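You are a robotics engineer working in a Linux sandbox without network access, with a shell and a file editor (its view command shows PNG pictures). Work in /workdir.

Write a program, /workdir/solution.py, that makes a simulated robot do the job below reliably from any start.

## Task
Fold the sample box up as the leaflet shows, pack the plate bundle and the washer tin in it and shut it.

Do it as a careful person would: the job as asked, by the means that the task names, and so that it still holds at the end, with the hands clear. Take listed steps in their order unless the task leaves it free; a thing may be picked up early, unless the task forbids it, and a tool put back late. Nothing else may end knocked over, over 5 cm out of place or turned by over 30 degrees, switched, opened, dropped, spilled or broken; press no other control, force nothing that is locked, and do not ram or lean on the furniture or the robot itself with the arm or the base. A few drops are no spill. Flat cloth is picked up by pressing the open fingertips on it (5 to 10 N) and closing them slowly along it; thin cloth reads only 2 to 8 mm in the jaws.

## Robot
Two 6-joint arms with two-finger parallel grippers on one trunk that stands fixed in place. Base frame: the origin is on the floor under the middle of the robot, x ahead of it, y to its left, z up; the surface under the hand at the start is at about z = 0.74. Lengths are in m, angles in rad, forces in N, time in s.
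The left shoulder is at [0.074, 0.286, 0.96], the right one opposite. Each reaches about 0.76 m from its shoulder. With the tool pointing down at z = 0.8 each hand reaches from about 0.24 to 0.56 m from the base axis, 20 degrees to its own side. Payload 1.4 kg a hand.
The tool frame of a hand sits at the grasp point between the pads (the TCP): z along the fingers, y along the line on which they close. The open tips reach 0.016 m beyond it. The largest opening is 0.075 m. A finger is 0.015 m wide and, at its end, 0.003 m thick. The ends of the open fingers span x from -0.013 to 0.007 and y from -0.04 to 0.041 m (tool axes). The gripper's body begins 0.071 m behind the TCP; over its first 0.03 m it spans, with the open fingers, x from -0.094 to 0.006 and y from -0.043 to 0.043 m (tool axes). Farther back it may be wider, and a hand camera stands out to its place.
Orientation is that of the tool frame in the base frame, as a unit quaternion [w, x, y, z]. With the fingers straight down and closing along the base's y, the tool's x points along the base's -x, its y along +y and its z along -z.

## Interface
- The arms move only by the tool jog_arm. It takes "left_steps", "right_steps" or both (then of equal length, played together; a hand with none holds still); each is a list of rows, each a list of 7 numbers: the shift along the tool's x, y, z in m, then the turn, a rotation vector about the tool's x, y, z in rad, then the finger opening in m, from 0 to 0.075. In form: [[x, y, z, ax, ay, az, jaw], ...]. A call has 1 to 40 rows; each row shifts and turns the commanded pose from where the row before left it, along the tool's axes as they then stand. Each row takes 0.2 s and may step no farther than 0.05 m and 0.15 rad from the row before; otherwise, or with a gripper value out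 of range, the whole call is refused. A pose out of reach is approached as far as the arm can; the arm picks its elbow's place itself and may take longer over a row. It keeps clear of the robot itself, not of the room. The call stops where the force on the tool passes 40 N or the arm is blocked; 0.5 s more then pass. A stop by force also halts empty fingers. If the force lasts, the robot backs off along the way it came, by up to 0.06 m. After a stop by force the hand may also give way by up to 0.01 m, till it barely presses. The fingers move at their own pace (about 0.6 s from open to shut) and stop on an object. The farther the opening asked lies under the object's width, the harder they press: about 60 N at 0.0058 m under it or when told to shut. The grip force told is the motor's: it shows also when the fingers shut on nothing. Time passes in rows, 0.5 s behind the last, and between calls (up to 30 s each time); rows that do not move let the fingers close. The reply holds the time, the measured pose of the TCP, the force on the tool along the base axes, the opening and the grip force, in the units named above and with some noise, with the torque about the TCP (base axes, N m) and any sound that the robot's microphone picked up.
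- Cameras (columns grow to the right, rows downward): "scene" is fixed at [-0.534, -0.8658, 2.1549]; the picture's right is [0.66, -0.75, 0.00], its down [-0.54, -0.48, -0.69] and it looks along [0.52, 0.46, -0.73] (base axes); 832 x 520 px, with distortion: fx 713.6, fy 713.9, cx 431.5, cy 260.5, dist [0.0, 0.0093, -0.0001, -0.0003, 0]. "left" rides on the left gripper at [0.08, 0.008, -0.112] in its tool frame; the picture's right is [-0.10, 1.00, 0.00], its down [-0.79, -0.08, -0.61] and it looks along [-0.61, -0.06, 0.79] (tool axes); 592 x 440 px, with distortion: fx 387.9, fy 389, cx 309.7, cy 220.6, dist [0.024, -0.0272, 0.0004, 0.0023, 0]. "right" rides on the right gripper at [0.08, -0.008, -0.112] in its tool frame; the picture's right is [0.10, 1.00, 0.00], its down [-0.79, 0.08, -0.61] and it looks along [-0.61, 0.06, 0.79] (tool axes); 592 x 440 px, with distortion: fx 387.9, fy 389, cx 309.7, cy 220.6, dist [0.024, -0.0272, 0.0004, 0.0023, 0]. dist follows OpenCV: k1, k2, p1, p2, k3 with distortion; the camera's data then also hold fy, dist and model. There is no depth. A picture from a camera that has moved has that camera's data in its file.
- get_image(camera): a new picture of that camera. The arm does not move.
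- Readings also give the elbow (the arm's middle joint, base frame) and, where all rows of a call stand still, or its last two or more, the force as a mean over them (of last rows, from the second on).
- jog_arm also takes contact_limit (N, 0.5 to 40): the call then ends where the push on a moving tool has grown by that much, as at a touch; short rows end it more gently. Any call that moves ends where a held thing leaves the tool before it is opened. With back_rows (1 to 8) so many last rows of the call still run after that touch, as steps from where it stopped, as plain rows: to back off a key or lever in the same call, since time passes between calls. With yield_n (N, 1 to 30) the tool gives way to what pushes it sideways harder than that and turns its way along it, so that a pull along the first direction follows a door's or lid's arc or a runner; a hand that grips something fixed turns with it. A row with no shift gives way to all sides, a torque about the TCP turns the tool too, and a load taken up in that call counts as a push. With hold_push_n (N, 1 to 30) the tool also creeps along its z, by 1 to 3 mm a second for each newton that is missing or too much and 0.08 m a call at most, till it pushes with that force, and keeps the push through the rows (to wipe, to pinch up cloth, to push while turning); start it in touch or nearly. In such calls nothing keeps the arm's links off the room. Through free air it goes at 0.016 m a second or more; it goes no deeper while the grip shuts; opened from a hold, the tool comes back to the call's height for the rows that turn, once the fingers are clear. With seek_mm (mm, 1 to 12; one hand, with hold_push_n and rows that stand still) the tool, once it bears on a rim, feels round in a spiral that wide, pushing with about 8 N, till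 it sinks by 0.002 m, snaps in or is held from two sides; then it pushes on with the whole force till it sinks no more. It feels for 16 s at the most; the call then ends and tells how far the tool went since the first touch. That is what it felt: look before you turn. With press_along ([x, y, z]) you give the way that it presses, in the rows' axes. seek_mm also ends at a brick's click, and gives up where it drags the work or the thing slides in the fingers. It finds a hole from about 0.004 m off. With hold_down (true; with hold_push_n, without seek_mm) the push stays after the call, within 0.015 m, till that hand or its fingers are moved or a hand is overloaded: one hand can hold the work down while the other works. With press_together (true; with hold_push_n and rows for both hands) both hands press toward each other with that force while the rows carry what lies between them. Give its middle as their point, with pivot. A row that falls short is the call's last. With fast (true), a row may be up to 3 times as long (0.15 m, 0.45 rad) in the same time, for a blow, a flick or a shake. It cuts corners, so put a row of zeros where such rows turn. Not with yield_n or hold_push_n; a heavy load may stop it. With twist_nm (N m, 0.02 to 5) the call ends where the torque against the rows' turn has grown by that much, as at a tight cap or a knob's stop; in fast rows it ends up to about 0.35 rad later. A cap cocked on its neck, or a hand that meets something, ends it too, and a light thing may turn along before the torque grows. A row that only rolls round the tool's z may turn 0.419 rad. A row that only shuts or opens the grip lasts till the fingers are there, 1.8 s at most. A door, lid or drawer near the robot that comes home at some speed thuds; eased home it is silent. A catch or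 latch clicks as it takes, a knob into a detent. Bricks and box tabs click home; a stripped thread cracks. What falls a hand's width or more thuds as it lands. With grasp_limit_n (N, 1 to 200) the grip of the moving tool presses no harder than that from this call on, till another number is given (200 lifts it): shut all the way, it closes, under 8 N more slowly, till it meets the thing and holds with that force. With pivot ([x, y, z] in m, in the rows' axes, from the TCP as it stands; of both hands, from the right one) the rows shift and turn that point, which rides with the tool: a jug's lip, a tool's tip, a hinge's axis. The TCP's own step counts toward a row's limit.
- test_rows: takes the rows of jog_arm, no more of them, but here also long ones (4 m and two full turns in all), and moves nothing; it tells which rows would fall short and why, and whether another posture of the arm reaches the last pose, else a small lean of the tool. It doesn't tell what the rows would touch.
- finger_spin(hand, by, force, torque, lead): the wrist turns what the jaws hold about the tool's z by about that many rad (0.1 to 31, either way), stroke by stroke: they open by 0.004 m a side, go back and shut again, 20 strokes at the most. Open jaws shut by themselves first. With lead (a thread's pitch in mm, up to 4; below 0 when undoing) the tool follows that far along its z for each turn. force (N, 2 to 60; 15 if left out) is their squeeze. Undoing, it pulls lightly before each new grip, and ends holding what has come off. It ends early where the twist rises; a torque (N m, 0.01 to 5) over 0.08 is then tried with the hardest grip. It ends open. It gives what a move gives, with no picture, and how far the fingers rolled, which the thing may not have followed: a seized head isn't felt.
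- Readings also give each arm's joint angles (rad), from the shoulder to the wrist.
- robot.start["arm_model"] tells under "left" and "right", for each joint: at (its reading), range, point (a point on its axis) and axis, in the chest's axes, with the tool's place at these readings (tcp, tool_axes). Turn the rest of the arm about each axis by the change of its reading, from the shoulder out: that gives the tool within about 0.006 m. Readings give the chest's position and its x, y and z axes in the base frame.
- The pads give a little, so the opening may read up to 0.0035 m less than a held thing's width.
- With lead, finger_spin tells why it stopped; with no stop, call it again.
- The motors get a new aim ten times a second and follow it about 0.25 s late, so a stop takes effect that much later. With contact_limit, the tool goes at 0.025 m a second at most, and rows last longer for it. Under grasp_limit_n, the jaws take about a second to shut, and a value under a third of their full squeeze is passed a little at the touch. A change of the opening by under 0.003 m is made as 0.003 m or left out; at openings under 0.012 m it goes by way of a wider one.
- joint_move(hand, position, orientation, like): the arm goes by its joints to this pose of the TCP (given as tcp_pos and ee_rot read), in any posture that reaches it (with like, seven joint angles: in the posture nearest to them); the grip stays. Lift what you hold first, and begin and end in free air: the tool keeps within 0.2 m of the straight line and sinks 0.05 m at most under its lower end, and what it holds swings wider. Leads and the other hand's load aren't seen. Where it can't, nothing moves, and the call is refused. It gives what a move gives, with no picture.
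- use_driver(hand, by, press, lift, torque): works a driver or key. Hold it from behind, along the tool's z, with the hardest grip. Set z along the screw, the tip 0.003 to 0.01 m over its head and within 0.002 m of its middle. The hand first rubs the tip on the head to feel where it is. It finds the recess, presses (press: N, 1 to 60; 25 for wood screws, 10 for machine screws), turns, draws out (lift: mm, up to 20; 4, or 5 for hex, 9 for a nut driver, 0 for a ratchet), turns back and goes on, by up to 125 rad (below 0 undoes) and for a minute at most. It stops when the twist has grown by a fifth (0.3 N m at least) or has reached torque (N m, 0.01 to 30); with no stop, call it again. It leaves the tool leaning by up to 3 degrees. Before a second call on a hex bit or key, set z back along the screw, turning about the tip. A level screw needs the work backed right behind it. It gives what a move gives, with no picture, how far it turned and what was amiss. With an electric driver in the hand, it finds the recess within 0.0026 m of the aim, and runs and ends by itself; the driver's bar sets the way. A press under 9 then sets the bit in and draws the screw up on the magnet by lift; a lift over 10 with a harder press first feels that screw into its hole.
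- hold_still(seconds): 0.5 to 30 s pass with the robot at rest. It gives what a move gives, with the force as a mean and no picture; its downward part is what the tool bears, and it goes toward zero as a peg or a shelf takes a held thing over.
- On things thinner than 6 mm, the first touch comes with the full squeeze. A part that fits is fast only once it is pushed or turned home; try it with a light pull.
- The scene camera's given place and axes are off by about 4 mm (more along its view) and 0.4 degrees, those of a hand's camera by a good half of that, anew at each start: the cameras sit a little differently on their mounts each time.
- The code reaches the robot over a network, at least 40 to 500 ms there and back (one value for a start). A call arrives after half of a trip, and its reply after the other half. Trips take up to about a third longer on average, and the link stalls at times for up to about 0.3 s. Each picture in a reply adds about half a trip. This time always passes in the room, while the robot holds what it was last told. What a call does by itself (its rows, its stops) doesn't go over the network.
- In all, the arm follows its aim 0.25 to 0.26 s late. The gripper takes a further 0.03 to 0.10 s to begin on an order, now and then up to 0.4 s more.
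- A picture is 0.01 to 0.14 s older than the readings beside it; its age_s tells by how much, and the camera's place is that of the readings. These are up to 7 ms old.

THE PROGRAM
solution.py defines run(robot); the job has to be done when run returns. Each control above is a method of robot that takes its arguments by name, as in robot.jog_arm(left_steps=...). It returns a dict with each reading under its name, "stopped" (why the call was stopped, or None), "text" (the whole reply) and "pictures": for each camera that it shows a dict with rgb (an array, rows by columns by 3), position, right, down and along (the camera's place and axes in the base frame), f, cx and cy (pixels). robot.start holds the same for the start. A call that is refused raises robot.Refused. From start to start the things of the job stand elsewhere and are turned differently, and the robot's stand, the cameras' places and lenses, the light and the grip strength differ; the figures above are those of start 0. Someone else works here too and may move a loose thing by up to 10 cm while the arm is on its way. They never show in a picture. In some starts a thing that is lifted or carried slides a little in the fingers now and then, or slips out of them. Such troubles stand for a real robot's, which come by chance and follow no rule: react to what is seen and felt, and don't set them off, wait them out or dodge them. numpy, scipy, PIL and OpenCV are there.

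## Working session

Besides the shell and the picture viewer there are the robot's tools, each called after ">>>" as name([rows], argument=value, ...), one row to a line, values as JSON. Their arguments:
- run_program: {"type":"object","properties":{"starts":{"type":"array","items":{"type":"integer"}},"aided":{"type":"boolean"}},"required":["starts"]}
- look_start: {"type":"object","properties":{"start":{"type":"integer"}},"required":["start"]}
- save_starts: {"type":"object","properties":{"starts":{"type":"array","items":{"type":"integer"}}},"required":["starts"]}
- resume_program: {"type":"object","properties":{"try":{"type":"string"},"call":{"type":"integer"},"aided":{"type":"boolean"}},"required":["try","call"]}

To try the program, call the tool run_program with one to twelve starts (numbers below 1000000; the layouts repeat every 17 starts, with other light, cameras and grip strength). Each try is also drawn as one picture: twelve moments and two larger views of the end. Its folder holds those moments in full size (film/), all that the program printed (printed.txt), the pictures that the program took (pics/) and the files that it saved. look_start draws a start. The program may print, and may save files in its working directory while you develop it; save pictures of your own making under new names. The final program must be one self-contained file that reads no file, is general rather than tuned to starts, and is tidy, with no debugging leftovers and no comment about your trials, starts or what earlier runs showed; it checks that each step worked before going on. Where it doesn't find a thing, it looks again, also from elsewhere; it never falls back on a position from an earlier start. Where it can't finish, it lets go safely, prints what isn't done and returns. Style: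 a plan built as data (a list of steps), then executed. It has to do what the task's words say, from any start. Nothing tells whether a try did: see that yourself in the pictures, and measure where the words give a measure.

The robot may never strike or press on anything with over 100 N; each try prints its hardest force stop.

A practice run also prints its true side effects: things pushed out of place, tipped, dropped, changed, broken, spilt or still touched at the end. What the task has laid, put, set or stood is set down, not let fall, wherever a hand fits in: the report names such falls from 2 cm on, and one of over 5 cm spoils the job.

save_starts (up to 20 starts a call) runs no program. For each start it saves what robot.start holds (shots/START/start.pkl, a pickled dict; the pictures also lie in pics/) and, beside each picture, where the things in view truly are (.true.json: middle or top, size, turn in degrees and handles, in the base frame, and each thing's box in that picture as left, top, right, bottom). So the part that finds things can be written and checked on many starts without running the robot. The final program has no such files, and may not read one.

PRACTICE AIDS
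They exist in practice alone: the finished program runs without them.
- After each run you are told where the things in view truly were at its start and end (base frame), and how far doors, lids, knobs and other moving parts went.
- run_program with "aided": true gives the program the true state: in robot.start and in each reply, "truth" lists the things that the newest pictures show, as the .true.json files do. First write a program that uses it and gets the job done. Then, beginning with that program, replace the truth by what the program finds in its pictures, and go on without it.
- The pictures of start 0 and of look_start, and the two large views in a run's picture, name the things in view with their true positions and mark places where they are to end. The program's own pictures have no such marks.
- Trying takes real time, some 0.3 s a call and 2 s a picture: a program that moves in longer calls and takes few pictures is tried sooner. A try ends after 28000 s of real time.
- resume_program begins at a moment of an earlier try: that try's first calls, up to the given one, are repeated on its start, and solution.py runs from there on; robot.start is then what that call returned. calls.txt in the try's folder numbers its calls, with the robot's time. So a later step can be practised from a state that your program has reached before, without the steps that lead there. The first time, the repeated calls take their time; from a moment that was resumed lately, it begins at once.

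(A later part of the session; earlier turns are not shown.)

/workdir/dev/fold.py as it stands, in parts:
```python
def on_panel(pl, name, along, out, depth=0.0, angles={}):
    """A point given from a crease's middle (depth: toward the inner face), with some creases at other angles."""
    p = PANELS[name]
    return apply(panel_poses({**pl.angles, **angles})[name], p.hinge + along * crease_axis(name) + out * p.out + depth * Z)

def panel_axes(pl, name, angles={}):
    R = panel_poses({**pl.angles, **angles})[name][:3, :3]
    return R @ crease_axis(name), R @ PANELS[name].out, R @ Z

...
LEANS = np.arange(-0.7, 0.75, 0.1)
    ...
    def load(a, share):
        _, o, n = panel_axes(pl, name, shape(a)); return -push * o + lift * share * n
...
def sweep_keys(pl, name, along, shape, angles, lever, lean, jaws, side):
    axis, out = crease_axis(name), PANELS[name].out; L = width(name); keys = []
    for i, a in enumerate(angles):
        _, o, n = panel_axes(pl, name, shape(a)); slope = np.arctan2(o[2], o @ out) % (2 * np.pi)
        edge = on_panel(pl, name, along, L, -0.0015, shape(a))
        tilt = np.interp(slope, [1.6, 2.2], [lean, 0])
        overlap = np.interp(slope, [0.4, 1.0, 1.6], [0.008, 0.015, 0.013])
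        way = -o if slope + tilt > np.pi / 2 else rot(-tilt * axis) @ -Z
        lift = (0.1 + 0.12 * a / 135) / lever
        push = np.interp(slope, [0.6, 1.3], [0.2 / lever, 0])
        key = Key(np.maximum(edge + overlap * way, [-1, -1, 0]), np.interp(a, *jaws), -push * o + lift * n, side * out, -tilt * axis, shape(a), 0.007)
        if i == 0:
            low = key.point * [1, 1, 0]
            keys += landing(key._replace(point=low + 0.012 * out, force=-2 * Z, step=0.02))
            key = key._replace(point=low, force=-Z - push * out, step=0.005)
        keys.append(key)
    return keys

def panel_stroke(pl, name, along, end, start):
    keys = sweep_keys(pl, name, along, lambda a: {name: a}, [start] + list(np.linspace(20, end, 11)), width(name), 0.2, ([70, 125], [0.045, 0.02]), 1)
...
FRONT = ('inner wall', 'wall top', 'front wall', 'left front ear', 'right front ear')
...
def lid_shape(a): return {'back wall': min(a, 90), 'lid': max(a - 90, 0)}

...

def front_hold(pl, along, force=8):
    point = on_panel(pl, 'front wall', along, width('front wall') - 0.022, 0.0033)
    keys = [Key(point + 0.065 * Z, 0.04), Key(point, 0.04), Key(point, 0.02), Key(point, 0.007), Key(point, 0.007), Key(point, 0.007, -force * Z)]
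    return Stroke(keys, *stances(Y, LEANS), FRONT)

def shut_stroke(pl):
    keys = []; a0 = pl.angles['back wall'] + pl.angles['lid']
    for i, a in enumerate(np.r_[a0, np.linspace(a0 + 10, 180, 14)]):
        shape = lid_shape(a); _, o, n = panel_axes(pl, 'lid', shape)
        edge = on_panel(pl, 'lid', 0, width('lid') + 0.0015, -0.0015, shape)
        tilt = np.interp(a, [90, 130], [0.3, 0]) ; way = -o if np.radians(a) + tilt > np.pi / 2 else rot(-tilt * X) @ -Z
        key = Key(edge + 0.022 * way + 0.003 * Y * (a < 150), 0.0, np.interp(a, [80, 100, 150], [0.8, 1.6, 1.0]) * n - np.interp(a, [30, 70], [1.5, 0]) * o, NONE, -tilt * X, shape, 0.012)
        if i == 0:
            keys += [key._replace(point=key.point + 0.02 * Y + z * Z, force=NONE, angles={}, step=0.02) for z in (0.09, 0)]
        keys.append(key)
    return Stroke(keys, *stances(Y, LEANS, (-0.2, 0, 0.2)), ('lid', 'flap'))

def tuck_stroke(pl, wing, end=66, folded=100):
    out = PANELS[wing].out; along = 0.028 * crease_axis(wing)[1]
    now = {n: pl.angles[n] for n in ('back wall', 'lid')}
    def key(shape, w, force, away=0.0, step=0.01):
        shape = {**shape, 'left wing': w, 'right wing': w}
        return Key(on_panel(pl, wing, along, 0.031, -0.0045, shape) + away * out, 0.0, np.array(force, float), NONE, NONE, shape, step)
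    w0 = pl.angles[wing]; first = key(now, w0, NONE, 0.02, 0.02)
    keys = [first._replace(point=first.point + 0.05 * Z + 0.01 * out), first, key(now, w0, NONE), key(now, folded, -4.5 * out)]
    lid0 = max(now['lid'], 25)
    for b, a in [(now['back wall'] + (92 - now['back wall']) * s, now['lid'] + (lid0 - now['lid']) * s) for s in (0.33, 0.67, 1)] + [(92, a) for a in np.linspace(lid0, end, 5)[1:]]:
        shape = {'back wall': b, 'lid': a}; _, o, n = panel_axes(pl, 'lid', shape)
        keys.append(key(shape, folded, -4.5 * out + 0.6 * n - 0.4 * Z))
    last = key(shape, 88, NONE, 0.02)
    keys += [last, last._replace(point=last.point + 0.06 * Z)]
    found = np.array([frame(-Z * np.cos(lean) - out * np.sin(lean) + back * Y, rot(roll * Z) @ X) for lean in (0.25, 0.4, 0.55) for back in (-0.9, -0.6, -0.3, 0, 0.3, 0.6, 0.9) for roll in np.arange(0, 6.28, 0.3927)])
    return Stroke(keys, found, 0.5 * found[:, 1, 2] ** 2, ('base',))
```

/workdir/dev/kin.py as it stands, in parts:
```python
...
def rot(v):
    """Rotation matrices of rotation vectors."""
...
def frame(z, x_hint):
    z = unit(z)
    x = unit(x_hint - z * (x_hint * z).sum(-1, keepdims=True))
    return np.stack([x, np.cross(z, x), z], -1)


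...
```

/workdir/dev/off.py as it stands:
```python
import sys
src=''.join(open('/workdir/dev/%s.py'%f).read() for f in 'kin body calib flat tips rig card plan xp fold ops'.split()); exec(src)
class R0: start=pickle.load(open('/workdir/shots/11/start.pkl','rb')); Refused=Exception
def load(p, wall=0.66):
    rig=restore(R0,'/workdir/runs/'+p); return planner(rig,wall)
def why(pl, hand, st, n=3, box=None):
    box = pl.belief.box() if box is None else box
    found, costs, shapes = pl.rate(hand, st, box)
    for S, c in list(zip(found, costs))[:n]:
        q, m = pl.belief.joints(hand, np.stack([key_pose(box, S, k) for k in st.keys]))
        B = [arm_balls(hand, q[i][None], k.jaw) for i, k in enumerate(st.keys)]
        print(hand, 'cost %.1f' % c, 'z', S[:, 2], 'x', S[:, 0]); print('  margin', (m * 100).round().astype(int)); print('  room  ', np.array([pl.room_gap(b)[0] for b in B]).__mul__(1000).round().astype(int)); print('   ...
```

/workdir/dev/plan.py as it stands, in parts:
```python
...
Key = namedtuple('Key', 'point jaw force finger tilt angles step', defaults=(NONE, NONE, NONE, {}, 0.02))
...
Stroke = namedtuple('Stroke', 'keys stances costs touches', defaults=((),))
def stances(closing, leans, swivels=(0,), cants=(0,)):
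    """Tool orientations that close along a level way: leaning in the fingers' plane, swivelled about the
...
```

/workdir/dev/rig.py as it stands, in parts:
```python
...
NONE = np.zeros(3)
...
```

```bash
cd /workdir/dev; python3 - <<'E'
s=open('fold.py').read()
a=s.index("def tuck_stroke")
s=s[:a]+'''def pokes(way, slopes, sideways=(-0.5, -0.25, 0, 0.25, 0.5)):
    """Orientations that point along a level way, this far from straight down, turned to the side and rolled."""
    grid = np.array([(s, w, r) for s in slopes for w in sideways for r in np.arange(0, 6.28, 0.5236)])
    z = np.sin(grid[:, :1]) * (rot(grid[:, 1:2] * Z) @ way) - np.cos(grid[:, :1]) * Z
    return frame(z, Z) @ rot(grid[:, 2:] * Z), (grid[:, 0] - np.mean(slopes)) ** 2 + 0.5 * grid[:, 1] ** 2

def prop_stroke(pl):
    def key(a, force, away=0.0):
        shape = {'back wall': a}; n = panel_axes(pl, 'back wall', shape)[2]
        return Key(on_panel(pl, 'back wall', 0, 0.044, -0.003, shape) + away * Y, 0.0, force * n, NONE, NONE, shape, 0.01)
    a0 = pl.angles['back wall']; first = key(a0, 0, 0.05)._replace(step=0.02)
    keys = [first._replace(point=first.point + [0, 0.04, 0.05]), first, key(a0, 0, 0.005)] + [key(a, f) for a, f in zip(np.linspace(a0, 92, 4)[1:], (2, 2.5, 3))]
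    return Stroke(keys, *pokes(-Y, (0.8, 0.95, 1.1)), ('base',))

def tuck_stroke(pl):
    l0, f0 = pl.angles['lid'], pl.angles['flap']
    def key(lid, flap, push, away=0.0):
        shape = {'back wall': 90, 'lid': lid, 'flap': flap}; n = panel_axes(pl, 'flap', shape)[2]
        return Key(on_panel(pl, 'flap', 0, 0.028, -0.0035 - away, shape), 0.0, push * n, NONE, NONE, shape, 0.01)
    keys = [key(l0, f0, 0, 0.045)._replace(step=0.02), key(l0, f0, 0, 0.005)]
    keys += [key(l0 + (79 - l0) * s, f0 + (107 - f0) * t, push) for s, t, push in ((0.12, 0.2, 1.5), (0.27, 0.5, 3), (0.42, 0.8, 4.2), (0.57, 1, 5), (0.72, 1, 5), (0.86, 1, 5), (1, 1, 5))]
    last = keys[-1]._replace(force=NONE, angles={'back wall': 90, 'lid': 79, 'flap': 96})
    keys += [last._replace(point=last.point + [0, -0.012, 0.01]), last._replace(point=last.point + [0, -0.025, 0.05])]
    top = np.array([0, -0.05, 0.0595]); shut = {'back wall': 90, 'lid': 90, 'flap': 90}
    keys += [last._replace(point=top + 0.05 * Z), Key(top, 0.0, -3 * Z, NONE, NONE, shut, 0.006), Key(top, 0.0, -10 * Z, NONE, NONE, shut), Key(top, 0.0, NONE, NONE, NONE, shut), Key(top + 0.07 * Z, 0.0, NONE, NONE, NONE, shut)]
    return Stroke(keys, *pokes(Y, (0.7, 0.8, 0.9), (-0.3, 0, 0.3)), ('base',))
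'''
s=s.replace("def front_hold(pl, along, force=8):","def front_hold(pl, along, force=8, angles={}):").replace("Key(point, 0.007), Key(point, 0.007, -force * Z)]\n    return Stroke(keys, *stances(Y, LEANS), FRONT)","Key(point, 0.007), Key(point, 0.007, -force * Z, angles=angles)]\n    return Stroke(keys, *stances(Y, LEANS), FRONT)")
s=s.replace("def shut_stroke(pl):","def shut_stroke(pl, end=130):").replace("np.linspace(a0 + 10, 180, 14)","np.linspace(a0 + 10, end, 10)")
s=s.replace("""        keys.append(key)
    return Stroke(keys, *stances(Y, LEANS, (-0.2, 0, 0.2)), ('lid', 'flap'))""","""        keys.append(key)
    keys += [k._replace(force=NONE) for k in keys[-3:4:-2]]
    keys += [keys[-1]._replace(point=keys[-1].point + [0, 0.04, 0.02], angles={'back wall': 50, 'lid': 22})]
    return Stroke(keys, *stances(Y, LEANS, (-0.2, 0, 0.2)), ('lid', 'flap'))""")
open('fold.py','w').write(s)
E
python3 - <<'E'
exec(open('/workdir/dev/off.py').read())
pl=load('062_start11/state334.pkl'); pl.angles.update({'flap':63})
why(pl,'right',shut_stroke(pl),1)
for a in (-0.055,0.055): why(pl,'left',front_hold(pl,a,8,lid_shape(130)),1)
pl.angles.update({'back wall':50,'lid':22,'flap':63})
why(pl,'right',prop_stroke(pl),2); why(pl,'left',tuck_stroke(pl),2)
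E
```

```text
right cost 0.1 z [-0.4  0.  -0.9] x [ 0.9  0.  -0.4]
  margin [106  95  95  99 105 105  96  89  84  78  67  47  24  67  84  96  87]
  room   [103  96  96  99 102 103 104 103 101  99  94  87  76  94 101 104 105]
  box    [132  21  15  19  21  26  34  55  67  67  68  68  68  68  67  34  99]
left cost 133.3 z [-0.3  0.  -1. ] x [ 1.   0.  -0.3]
  margin [87 75 75 75 75 75]
  room   [46 22 22 22 22 22]
  box    [119  19  20  21  21 -18]
left cost 111.0 z [-0.  0. -1.] x [ 1.  0. -0.]
  margin [49 69 69 69 69 69]
  room   [85 79 79 79 79 79]
  box    [117   3   2   1   1  -7]
right cost 0.0 z [ 0.  -0.8 -0.6] x [ 1. -0.  0.]
  margin [54 55 56 57 58 59]
  room   [77 71 72 73 73 73]
  box    [73 46  8 10 15 19]
right cost 0.0 z [ 0.  -0.8 -0.6] x [ 0.5 -0.5  0.7]
  margin [54 54 55 56 57 57]
  room   [76 69 70 72 73 73]
  box    [61 11 10 12 18 23]
left cost 0.0 z [ 0.   0.7 -0.7] x [0.9 0.3 0.4]
  margin [68 75 73 73 72 72 71 71 71 71 71 72 72 72 72 72]
  room   [104 103 102 101 100  98  96  93  90  92  96  97  91  91  91  99]
  box    [260  17  17  22  21  16  13  10   7  19  57 118  10  10  10 139]
left cost 0.0 z [ 0.   0.7 -0.7] x [0.5 0.6 0.6]
  margin [71 72 73 72 72 71 71 71 71 71 71 72 72 72 72 72]
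  room   [105 104 104 103 101  99  97  94  91  92  97  98  91  91  91 100]
  box    [247  16  17  23  23  17  14  11   8  20  59  31   7   7   7 126]
```

```bash
cd /workdir/dev; ls -la; wc -l *.py; cat mk.sh; cat e32.py
```

```text
total 172
drwxr-xr-x 3 agent agent  4096 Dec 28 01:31 .
drwxr-xr-x 8 agent agent  4096 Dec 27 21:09 ..
-rw-r--r-- 1 agent agent  3380 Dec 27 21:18 base.py
-rw-r--r-- 1 agent agent  4972 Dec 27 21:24 blank.py
-rw-r--r-- 1 agent agent  2504 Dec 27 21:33 body.py
-rw-r--r-- 1 agent agent  4497 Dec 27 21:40 calib.py
-rw-r--r-- 1 agent agent   501 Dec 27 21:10 camlib.py
-rw-r--r-- 1 agent agent  3026 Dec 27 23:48 card.py
-rw-r--r-- 1 agent agent   770 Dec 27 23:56 e27.py
-rw-r--r-- 1 agent agent  1319 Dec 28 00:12 e28.py
-rw-r--r-- 1 agent agent  1153 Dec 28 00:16 e29.py
-rw-r--r-- 1 agent agent   602 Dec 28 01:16 e30.py
-rw-r--r-- 1 agent agent  1570 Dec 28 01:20 e31.py
-rw-r--r-- 1 agent agent  3330 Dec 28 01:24 e32.py
-rw-r--r-- 1 agent agent   788 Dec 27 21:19 fitk.py
-rw-r--r-- 1 agent agent  4337 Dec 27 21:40 flat.py
-rw-r--r-- 1 agent agent 13198 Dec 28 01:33 fold.py
-rw-r--r-- 1 agent agent  4666 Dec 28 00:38 kin.py
-rwxr-xr-x 1 agent agent   121 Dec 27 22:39 last.sh
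-rw-r--r-- 1 agent agent   448 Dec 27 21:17 lg.py
-rwxr-xr-x 1 agent agent   124 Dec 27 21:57 mk.sh
-rw-r--r-- 1 agent agent   597 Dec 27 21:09 mont.py
-rw-r--r-- 1 agent agent  1013 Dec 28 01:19 off.py
-rw-r--r-- 1 agent agent  1715 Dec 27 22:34 off1.py
-rw-r--r-- 1 agent agent   949 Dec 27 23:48 off2.py
drwxr-xr-x 2 agent agent  4096 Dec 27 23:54 old
-rw-r--r-- 1 agent agent  6749 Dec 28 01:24 ops.py
-rw-r--r-- 1 agent agent   876 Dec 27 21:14 ov.py
-rw-r--r-- 1 agent agent  7528 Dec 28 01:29 plan.py
-rw-r--r-- 1 agent agent  7784 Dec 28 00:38 rig.py
-rw-r--r-- 1 agent agent  1528 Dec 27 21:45 tips.py
-rw-r--r-- 1 agent agent  7855 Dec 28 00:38 xp.py
   59 base.py
   88 blank.py
   52 body.py
  108 calib.py
   10 camlib.py
   58 card.py
    9 e27.py
   18 e28.py
   13 e29.py
    8 e30.py
   16 e31.py
   35 e32.py
   16 fitk.py
   81 flat.py
  200 fold.py
  130 kin.py
   10 lg.py
   13 mont.py
   12 off.py
   23 off1.py
   12 off2.py
   92 ops.py
   17 ov.py
  137 plan.py
  160 rig.py
   31 tips.py
  111 xp.py
 1519 total
#!/bin/bash
cd /workdir/dev; cat kin.py body.py calib.py flat.py tips.py rig.py card.py plan.py xp.py "$@" > ../solution.py
WATCH = ['back wall', 'lid', 'flap', 'left wing', 'right wing', 'left back ear', 'right back ear']
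def pack(pl, name, spot, axis, wide):
    rig = pl.rig; h = 'right'; t = things(rig.robot.get_image(camera='scene'))[name]; B = rig.belief.box()
    off = rig.offset; c = np.array([t['centre'][0] + off[0], t['centre'][1] + off[1], TABLE]); yaw = np.radians(t['yaw'])
    best = (np.inf,)
    for turn in ([0] if name[0] == 'p' else np.arange(0, 3.1, 0.4)):
        item = inv(B) @ pose(rot((yaw + turn) * Z), c); p = item[:3, 3] + 0.003 * Z
        pick = Stroke([Key(p + 0.08 * Z, 0.075), Key(p + 0.02 * Z, 0.075), Key(p, 0.075, step=0.006)], *stances(item[:3, 1], LEANS), ('base',))
        for S, cost, _ in zip(*pl.rate(h, pick, B, 6)):
            for way in (1, -1):
                R = rot((np.arctan2(axis[1], axis[0]) - np.arctan2(item[1, 1], item[0, 1]) + (way < 0) * np.pi) * Z) @ S; q = np.r_[spot, 0.0065]
                put = Stroke([Key(q + 0.1 * Z, wide - 0.01), Key(q + 0.012 * Z, wide - 0.01), Key(q, wide - 0.01, step=0.004), Key(q, wide + 0.012), Key(q + 0.1 * Z, wide + 0.012)], R[None], np.zeros(1), ('base',))
                total = cost + pl.rate(h, put, B)[1][0]
                if total < best[0]: best = total, pl.aims(S, pick.keys), pl.aims(R, put.keys)
    print(name, 'cost %.2f' % best[0]); _, A, P = best
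    pl.travel(h, A[0]); rig.robot.hold_still(seconds=1); rig.move({h: A[1:]}); where(rig, h); w = rig.grip(h, 0.0, 8, grasp_limit_n=35); print('  width %.1f' % (w * 1000))
    rig.move({h: [A[0]._replace(jaw=0.0)]}); r = rig.robot.hold_still(seconds=1); print('  weight', r['right_contact_force'], r['right_grip_width']); rig.robot.get_image(camera=h)
    P = [a._replace(jaw=0.0) for a in P[:3]] + P[3:]
    pl.travel(h, P[0]); where(rig, h); rig.move({h: P[1:3]}); where(rig, h); rig.grip(h, P[3].jaw, 5); rig.move({h: P[4:]}, grasp_limit_n=200)
    t = things(rig.robot.get_image(camera=h)).get(name); print('  lies', t and (apply(inv(B), np.array(t['centre']) + np.r_[off[:2], 0]) * 1000, t['yaw']))
def run(robot):
    rig = restore(robot, '/workdir/runs/060_start11/state292.pkl'); pl = planner(rig, 0.66)
    pl.travel('left', PARK['left'])
    pack(pl, 'plate bundle', (0.03, 0.015), X, 0.047); save(rig); pack(pl, 'washer tin', (-0.035, 0.015), Y, 0.054); sync(pl, ('right', 'scene')); save(rig)
    h, o, st, A, H = pair(pl, [('right', raise_stroke(pl, w), front_hold(pl, a)) for w in ('right wing',) for a in (-0.03, 0.03)]); take_places(pl, h, o, A, H)
    rig.move({h: A[1:9]}); rig.robot.hold_still(seconds=4)
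    rig.move({h: A[9:]}); sync(pl, (h, o, 'scene')); save(rig)
    st = shut_stroke(pl); cost, R = pl.choose({h: st}); A = pl.aims(R[h], st.keys); print('cost', cost)
    pl.travel(h, A[0]); rig.move({h: A[1:12]}); pq(rig, h); rig.robot.hold_still(seconds=6); pq(rig, h); save(rig)
    unpinch(rig, o); pq(rig, h); pl.angles.update(st.keys[11].angles); pl.travel(o, PARK[o]); sync(pl, ('scene', h)); save(rig)
    A = pl.aims(R[h], st.keys)
    for a in A[12:]: rig.move({h: [a]}); pq(rig, h)
    save(rig)
    for F in (5, 12, 20): rig.move({h: [A[-1]._replace(force=-F * Z)] * 2}); pq(rig, h, F)
    rig.move({h: [A[-1]._replace(force=NONE), A[-1]._replace(force=NONE, pose=up(A[-1].pose, 0.1))]}); pq(rig, h); rig.robot.hold_still(seconds=8); pq(rig, h); save(rig)
```

```bash
cd /workdir/dev; cat fold.py
```

```text
def on_panel(pl, name, along, out, depth=0.0, angles={}):
    """A point given from a crease's middle (depth: toward the inner face), with some creases at other angles."""
    p = PANELS[name]
    return apply(panel_poses({**pl.angles, **angles})[name], p.hinge + along * crease_axis(name) + out * p.out + depth * Z)

def panel_axes(pl, name, angles={}):
    R = panel_poses({**pl.angles, **angles})[name][:3, :3]
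    return R @ crease_axis(name), R @ PANELS[name].out, R @ Z

def width(name):
    p = PANELS[name]
    return 0.057 if name == 'inner wall' else ((p.outline - p.hinge[:2]) @ p.out[:2]).max()

LEANS = np.arange(-0.7, 0.75, 0.1)
MOMENT = 0.2

SLOW = 0.0035

def landing(key, height=0.07):
    """Keys that set the fingers down gently at a key."""
    free = key._replace(force=NONE)
    return [free._replace(point=key.point + height * Z), free._replace(point=key.point + 0.01 * Z), free._replace(step=SLOW), key]

def edge_stances(out, swivels=(-0.1, 0, 0.1)):
    found, costs = stances(out, LEANS, swivels)
    return found, costs + 30 * np.maximum(0, found[:, 2, 0] - 0.35)

def hold_stroke(point, force=22, on='base', jaw=0.05, angles={}):
    keys = landing(Key(point, jaw, -force * Z))
    return Stroke(keys[:-1] + [keys[-1]._replace(angles=angles)], *stances(X, LEANS, np.arange(0, 3.1, 0.2)), (on,))

def upright_stroke(pl, name, along, force=14):
    """Pinches a wall, sets it upright and presses the box down by it."""
    shape = {name: 90}; point = on_panel(pl, name, along, width(name) - 0.022, 0, shape)
    keys = [Key(point + 0.065 * Z, 0.06), Key(point, 0.06), Key(point, 0.03), Key(point, 0.015), Key(point, 0.001, angles=shape), Key(point, 0.001, angles=shape),
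            Key(point, 0.001, -force * Z, angles=shape)]
    return Stroke(keys, *stances(PANELS[name].out, LEANS), (name,))

def lift_keys(pl, name, along, shape, end, push, lift, lean, jaw, side, follow=0.0):
    axis, out = crease_axis(name), PANELS[name].out; L = width(name)
    sink = on_panel(pl, name, along, L, -0.0015, shape(0))[2]
    def key(a, r, force, step=0.005):
        return Key(on_panel(pl, name, along, r, -0.0015, shape(a)) - sink * Z, jaw, force, side * out, (follow * np.radians(a) - lean) * axis, shape(a), step)
    def load(a, share):
        _, o, n = panel_axes(pl, name, shape(a)); return -push * o + lift * share * n
    keys = landing(key(0, L + 0.009, -3 * Z, 0.02)) + [key(0, L, -2 * Z - push * out)]
    keys += [key(s * end, L, load(s * end, min(1, 2.5 * s)), step) for s, step in ((0.1, 0.003), (0.4, 0.006), (0.7, 0.006), (1, 0.006))]
    keys += [key(0.7 * end, L, load(0.7 * end, 0.3), 0.012), key(0.4 * end, L, load(0.4 * end, 0), 0.012), key(0.35 * end, L + 0.015, NONE, 0.012)]
    return keys + [keys[-1]._replace(point=keys[-1].point + 0.05 * Z)]

def pry_strokes(pl, name, edge, along, end=35):
    """Holds a narrow panel down and lifts the rest of the blank by the opposite edge."""
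    shape = lambda a: {name: a, 'held': name}
    keys = lift_keys(pl, edge, along, shape, end, 6, 2.0, 0.15, 0.045, 1, 0.6)
    lifter = Stroke(keys, *edge_stances(PANELS[edge].out), (edge, PANELS[edge].parent))
    return lifter, hold_stroke(on_panel(pl, name, -along, 0.021, 0.0015, shape(0)), 22, name, 0.03, shape(end))

def hoist_strokes(pl, name, handle, along, spot, end=36):
    """Holds a panel down and lifts the rest of the blank by a panel that stands up."""
    shape = lambda a: {name: a, 'held': name}
    thick = 0.0096 if handle == 'front wall' else CARD
    def grip(a, depth=0.024): return on_panel(pl, handle, along, width(handle) - depth, (thick - CARD) / 2, shape(a))
    def key(a, jaw, share=0.0, depth=0.024, step=0.008):
        way = (grip(a + 1) - grip(a)) / np.radians(1)
        turn = panel_poses({**pl.angles, **shape(a)})[handle][:3, :3] @ rot(-np.pi / 2 * crease_axis(handle))
        return Key(grip(a, depth), jaw, share * (0.25 * way / (way @ way) + 0.4 * Z), NONE, rotvec(turn), shape(a), step)
    shut = thick - 0.002
    keys = [key(0, 0.04, depth=-0.04, step=0.02), key(0, 0.04, step=0.02)] + [key(0, shut)] * 3
    keys += [key(s * end, shut, share) for s, share in ((0.35, 1), (0.7, 1), (1, 0.7), (0.65, 0.3), (0.3, 0))]
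    keys += [key(0.3 * end, 0.04), key(0.3 * end, 0.04), key(0.3 * end, 0.04, depth=-0.04, step=0.02)]
    lifter = Stroke(keys, *stances(PANELS[handle].out, LEANS), (handle, 'wall top', 'inner wall'))
    return lifter, hold_stroke(on_panel(pl, name, *spot, 0.0015, shape(0)), 20, name, 0.03, shape(end))

def sweep_keys(pl, name, along, shape, angles, lever, lean, jaws, side):
    axis, out = crease_axis(name), PANELS[name].out; L = width(name); keys = []
    for i, a in enumerate(angles):
        _, o, n = panel_axes(pl, name, shape(a)); slope = np.arctan2(o[2], o @ out) % (2 * np.pi)
        edge = on_panel(pl, name, along, L, -0.0015, shape(a))
        tilt = np.interp(slope, [1.6, 2.2], [lean, 0])
        overlap = np.interp(slope, [0.4, 1.0, 1.6], [0.008, 0.015, 0.013])
        way = -o if slope + tilt > np.pi / 2 else rot(-tilt * axis) @ -Z
        lift = (0.1 + 0.12 * a / 135) / lever
        push = np.interp(slope, [0.6, 1.3], [0.2 / lever, 0])
        key = Key(np.maximum(edge + overlap * way, [-1, -1, 0]), np.interp(a, *jaws), -push * o + lift * n, side * out, -tilt * axis, shape(a), 0.007)
        if i == 0:
            low = key.point * [1, 1, 0]
            keys += landing(key._replace(point=low + 0.012 * out, force=-2 * Z, step=0.02))
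            key = key._replace(point=low, force=-Z - push * out, step=0.005)
        keys.append(key)
    return keys

def panel_stroke(pl, name, along, end, start):
    keys = sweep_keys(pl, name, along, lambda a: {name: a}, [start] + list(np.linspace(20, end, 11)), width(name), 0.2, ([70, 125], [0.045, 0.02]), 1)
    return Stroke(keys, *edge_stances(PANELS[name].out), (name, PANELS[name].parent))

def ear_stroke(pl, name, end=150):
    axis, _, inward = panel_axes(pl, name, {name: 0}); upward = np.sign(axis[2])
    def key(a, F, depth=-0.0055, dz=0):
        point = on_panel(pl, name, -0.017 * upward, 0.043, depth, {name: a}); point[2] = min(point[2], 0.016) + dz
        return Key(point, 0.0, F * panel_axes(pl, name, {name: a})[2] * [1, 1, 0], NONE, np.radians(np.clip(a, 0, 120) - 90) * 0.85 * upward * Z, {name: a}, 0.01)
    a0 = min(pl.angles[name], 90)
    keys = [key(a0, 0, -0.028, 0.06), key(a0, 0, -0.028)] + [key(a, 3.0 if a < 45 else 1.2) for a in np.linspace(a0 + 10, end, 9)]
    keys += [key(end * 0.58, 0, -0.014), key(end * 0.58, 0, -0.014, 0.06)]
    found, costs = stances(X, [-0.3, -0.15, 0, 0.15, 0.3], (-0.4, -0.2, 0, 0.2, 0.4), [-0.15, 0, 0.15])
    ahead = found[:, :, 0] @ PANELS[name].out < 0
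    costs = costs + 6 * np.maximum(0, -(rot(keys[0].tilt) @ found)[:, :, 2] @ (inward * [1, 1, 0]))
    return Stroke(keys, found[ahead], costs[ahead], (name, PANELS[name].parent))

def front_shape(a):
    bend = max(a - 90, 0) / 2
    return {'front wall': a - 2 * bend, 'wall top': bend, 'inner wall': bend}

FRONT = ('inner wall', 'wall top', 'front wall', 'left front ear', 'right front ear')

def front_stroke(pl, way):
    name = 'inner wall'; out = PANELS[name].out; shape = front_shape; along = -0.042 * way
    keys = sweep_keys(pl, name, along, shape, [10, 22, 35, 50, 65, 80, 90], 0.117, 0.45, ([25, 80], [0, 0.055]), -1)
    def roll(a, F, jaw=None):
        p = on_panel(pl, name, along, 0.037, -0.0015, shape(a)); p[2] = max(p[2], 0.03)
        return Key(p, jaw or p[1] + 0.088, np.array(F, float), -out, NONE, shape(a), 0.007)
    keys += [roll(120, (0, 3, -1.7), 0.055), roll(140, (0, 2.4, -3), 0.055), roll(160, (0, 1.5, -4.2), 0.055), roll(180, (0, 0, -5.5), 0.055)]
    keys += [roll(200, (0, -1, -5.5)), roll(220, (0, -1, -4)), roll(240, (0, -1, -2)), roll(255, (0, 0, 0))]
    found, costs = stances(out, (-0.42, 0.42), (-0.08, 0, 0.08))
    used = (found[:, 2, 0] > 0) & (found[:, 0, 0] * way > 0)
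    return Stroke(keys, found[used], costs[used], FRONT)

def pair(pl, options, box=None, quiet=False):
    """options: [(hand, stroke, hold)]"""
    t = time.time(); best = (np.inf,)
    for h, st, hs in options:
        cost, R = pl.choose({h: st, OTHER[h]: hs}, box)
        if cost < best[0]: best = cost, h, st, hs, R
    cost, h, st, hs, R = best; o = OTHER[h]
    if quiet: return cost
    print('pair', h, 'cost %.2f' % cost, R[h][:, 2], R[h][:, 0], 'hold', hs.keys[-1].point * 1000, R[o][:, 2], R[o][:, 0], 'time %.1f' % (time.time() - t))
    if cost > 100: raise Failure('no stance')
    return h, o, st, pl.aims(R[h], st.keys), pl.aims(R[o], hs.keys)


def lid_shape(a): return {'back wall': min(a, 90), 'lid': max(a - 90, 0)}

def raise_stroke(pl, wing, end=50):
    along = 0.0 * crease_axis(wing)[1]
    def grip(a, depth=0.022): return on_panel(pl, wing, along, width(wing) - depth, 0, {**lid_shape(a), wing: 95})
    def key(a, jaw, share=0.0, depth=0.022, step=0.012):
        way = (grip(a + 1) - grip(a)) / np.radians(1)
        cant = 0.087 * crease_axis(wing)
        return Key(grip(a, depth), jaw, share * 0.25 * way / (way @ way), NONE, rotvec(rot(np.radians(a - 25) * crease_axis('lid')) @ rot(cant)), {**lid_shape(a), wing: 95}, step)
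    keys = [key(0, 0.075, depth=-0.04, step=0.02), key(0, 0.075, step=0.02)] + [key(0, 0.03), key(0, 0.001), key(0, 0.001)]
    keys += [key(a, 0.001, 1) for a in np.linspace(12, end, 4)] + [key(a, 0.001) for a in (0.7 * end, 0.45 * end)]
    keys += [key(0.45 * end, 0.04), key(0.45 * end, 0.075), key(0.45 * end, 0.075, depth=-0.04, step=0.02)]
    return Stroke(keys, *stances(PANELS[wing].out, LEANS), (wing,))

def front_hold(pl, along, force=8, angles={}):
    point = on_panel(pl, 'front wall', along, width('front wall') - 0.022, 0.0033)
    keys = [Key(point + 0.065 * Z, 0.04), Key(point, 0.04), Key(point, 0.02), Key(point, 0.007), Key(point, 0.007), Key(point, 0.007, -force * Z, angles=angles)]
    return Stroke(keys, *stances(Y, LEANS), FRONT)

def shut_stroke(pl, end=130):
    keys = []; a0 = pl.angles['back wall'] + pl.angles['lid']
    for i, a in enumerate(np.r_[a0, np.linspace(a0 + 10, end, 10)]):
        shape = lid_shape(a); _, o, n = panel_axes(pl, 'lid', shape)
        edge = on_panel(pl, 'lid', 0, width('lid') + 0.0015, -0.0015, shape)
        tilt = np.interp(a, [90, 130], [0.3, 0]) ; way = -o if np.radians(a) + tilt > np.pi / 2 else rot(-tilt * X) @ -Z
        key = Key(edge + 0.022 * way + 0.003 * Y * (a < 150), 0.0, np.interp(a, [80, 100, 150], [0.8, 1.6, 1.0]) * n - np.interp(a, [30, 70], [1.5, 0]) * o, NONE, -tilt * X, shape, 0.012)
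        if i == 0:
            keys += [key._replace(point=key.point + 0.02 * Y + z * Z, force=NONE, angles={}, step=0.02) for z in (0.09, 0)]
        keys.append(key)
    keys += [k._replace(force=NONE) for k in keys[-3:4:-2]]
    keys += [keys[-1]._replace(point=keys[-1].point + [0, 0.04, 0.02], angles={'back wall': 50, 'lid': 22})]
    return Stroke(keys, *stances(Y, LEANS, (-0.2, 0, 0.2)), ('lid', 'flap'))

def pokes(way, slopes, sideways=(-0.5, -0.25, 0, 0.25, 0.5)):
    """Orientations that point along a level way, this far from straight down, turned to the side and rolled."""
    grid = np.array([(s, w, r) for s in slopes for w in sideways for r in np.arange(0, 6.28, 0.5236)])
    z = np.sin(grid[:, :1]) * (rot(grid[:, 1:2] * Z) @ way) - np.cos(grid[:, :1]) * Z
    return frame(z, Z) @ rot(grid[:, 2:] * Z), (grid[:, 0] - np.mean(slopes)) ** 2 + 0.5 * grid[:, 1] ** 2

def prop_stroke(pl):
    def key(a, force, away=0.0):
        shape = {'back wall': a}; n = panel_axes(pl, 'back wall', shape)[2]
        return Key(on_panel(pl, 'back wall', 0, 0.044, -0.003, shape) + away * Y, 0.0, force * n, NONE, NONE, shape, 0.01)
    a0 = pl.angles['back wall']; first = key(a0, 0, 0.05)._replace(step=0.02)
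    keys = [first._replace(point=first.point + [0, 0.04, 0.05]), first, key(a0, 0, 0.005)] + [key(a, f) for a, f in zip(np.linspace(a0, 92, 4)[1:], (2, 2.5, 3))]
    return Stroke(keys, *pokes(-Y, (0.8, 0.95, 1.1)), ('base',))

def tuck_stroke(pl):
    l0, f0 = pl.angles['lid'], pl.angles['flap']
    def key(lid, flap, push, away=0.0):
        shape = {'back wall': 90, 'lid': lid, 'flap': flap}; n = panel_axes(pl, 'flap', shape)[2]
        return Key(on_panel(pl, 'flap', 0, 0.028, -0.0035 - away, shape), 0.0, push * n, NONE, NONE, shape, 0.01)
    keys = [key(l0, f0, 0, 0.045)._replace(step=0.02), key(l0, f0, 0, 0.005)]
    keys += [key(l0 + (79 - l0) * s, f0 + (107 - f0) * t, push) for s, t, push in ((0.12, 0.2, 1.5), (0.27, 0.5, 3), (0.42, 0.8, 4.2), (0.57, 1, 5), (0.72, 1, 5), (0.86, 1, 5), (1, 1, 5))]
    last = keys[-1]._replace(force=NONE, angles={'back wall': 90, 'lid': 79, 'flap': 96})
    keys += [last._replace(point=last.point + [0, -0.012, 0.01]), last._replace(point=last.point + [0, -0.025, 0.05])]
    top = np.array([0, -0.05, 0.0595]); shut = {'back wall': 90, 'lid': 90, 'flap': 90}
    keys += [last._replace(point=top + 0.05 * Z), Key(top, 0.0, -3 * Z, NONE, NONE, shut, 0.006), Key(top, 0.0, -10 * Z, NONE, NONE, shut), Key(top, 0.0, NONE, NONE, NONE, shut), Key(top + 0.07 * Z, 0.0, NONE, NONE, NONE, shut)]
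    return Stroke(keys, *pokes(Y, (0.7, 0.8, 0.9), (-0.3, 0, 0.3)), ('base',))
```

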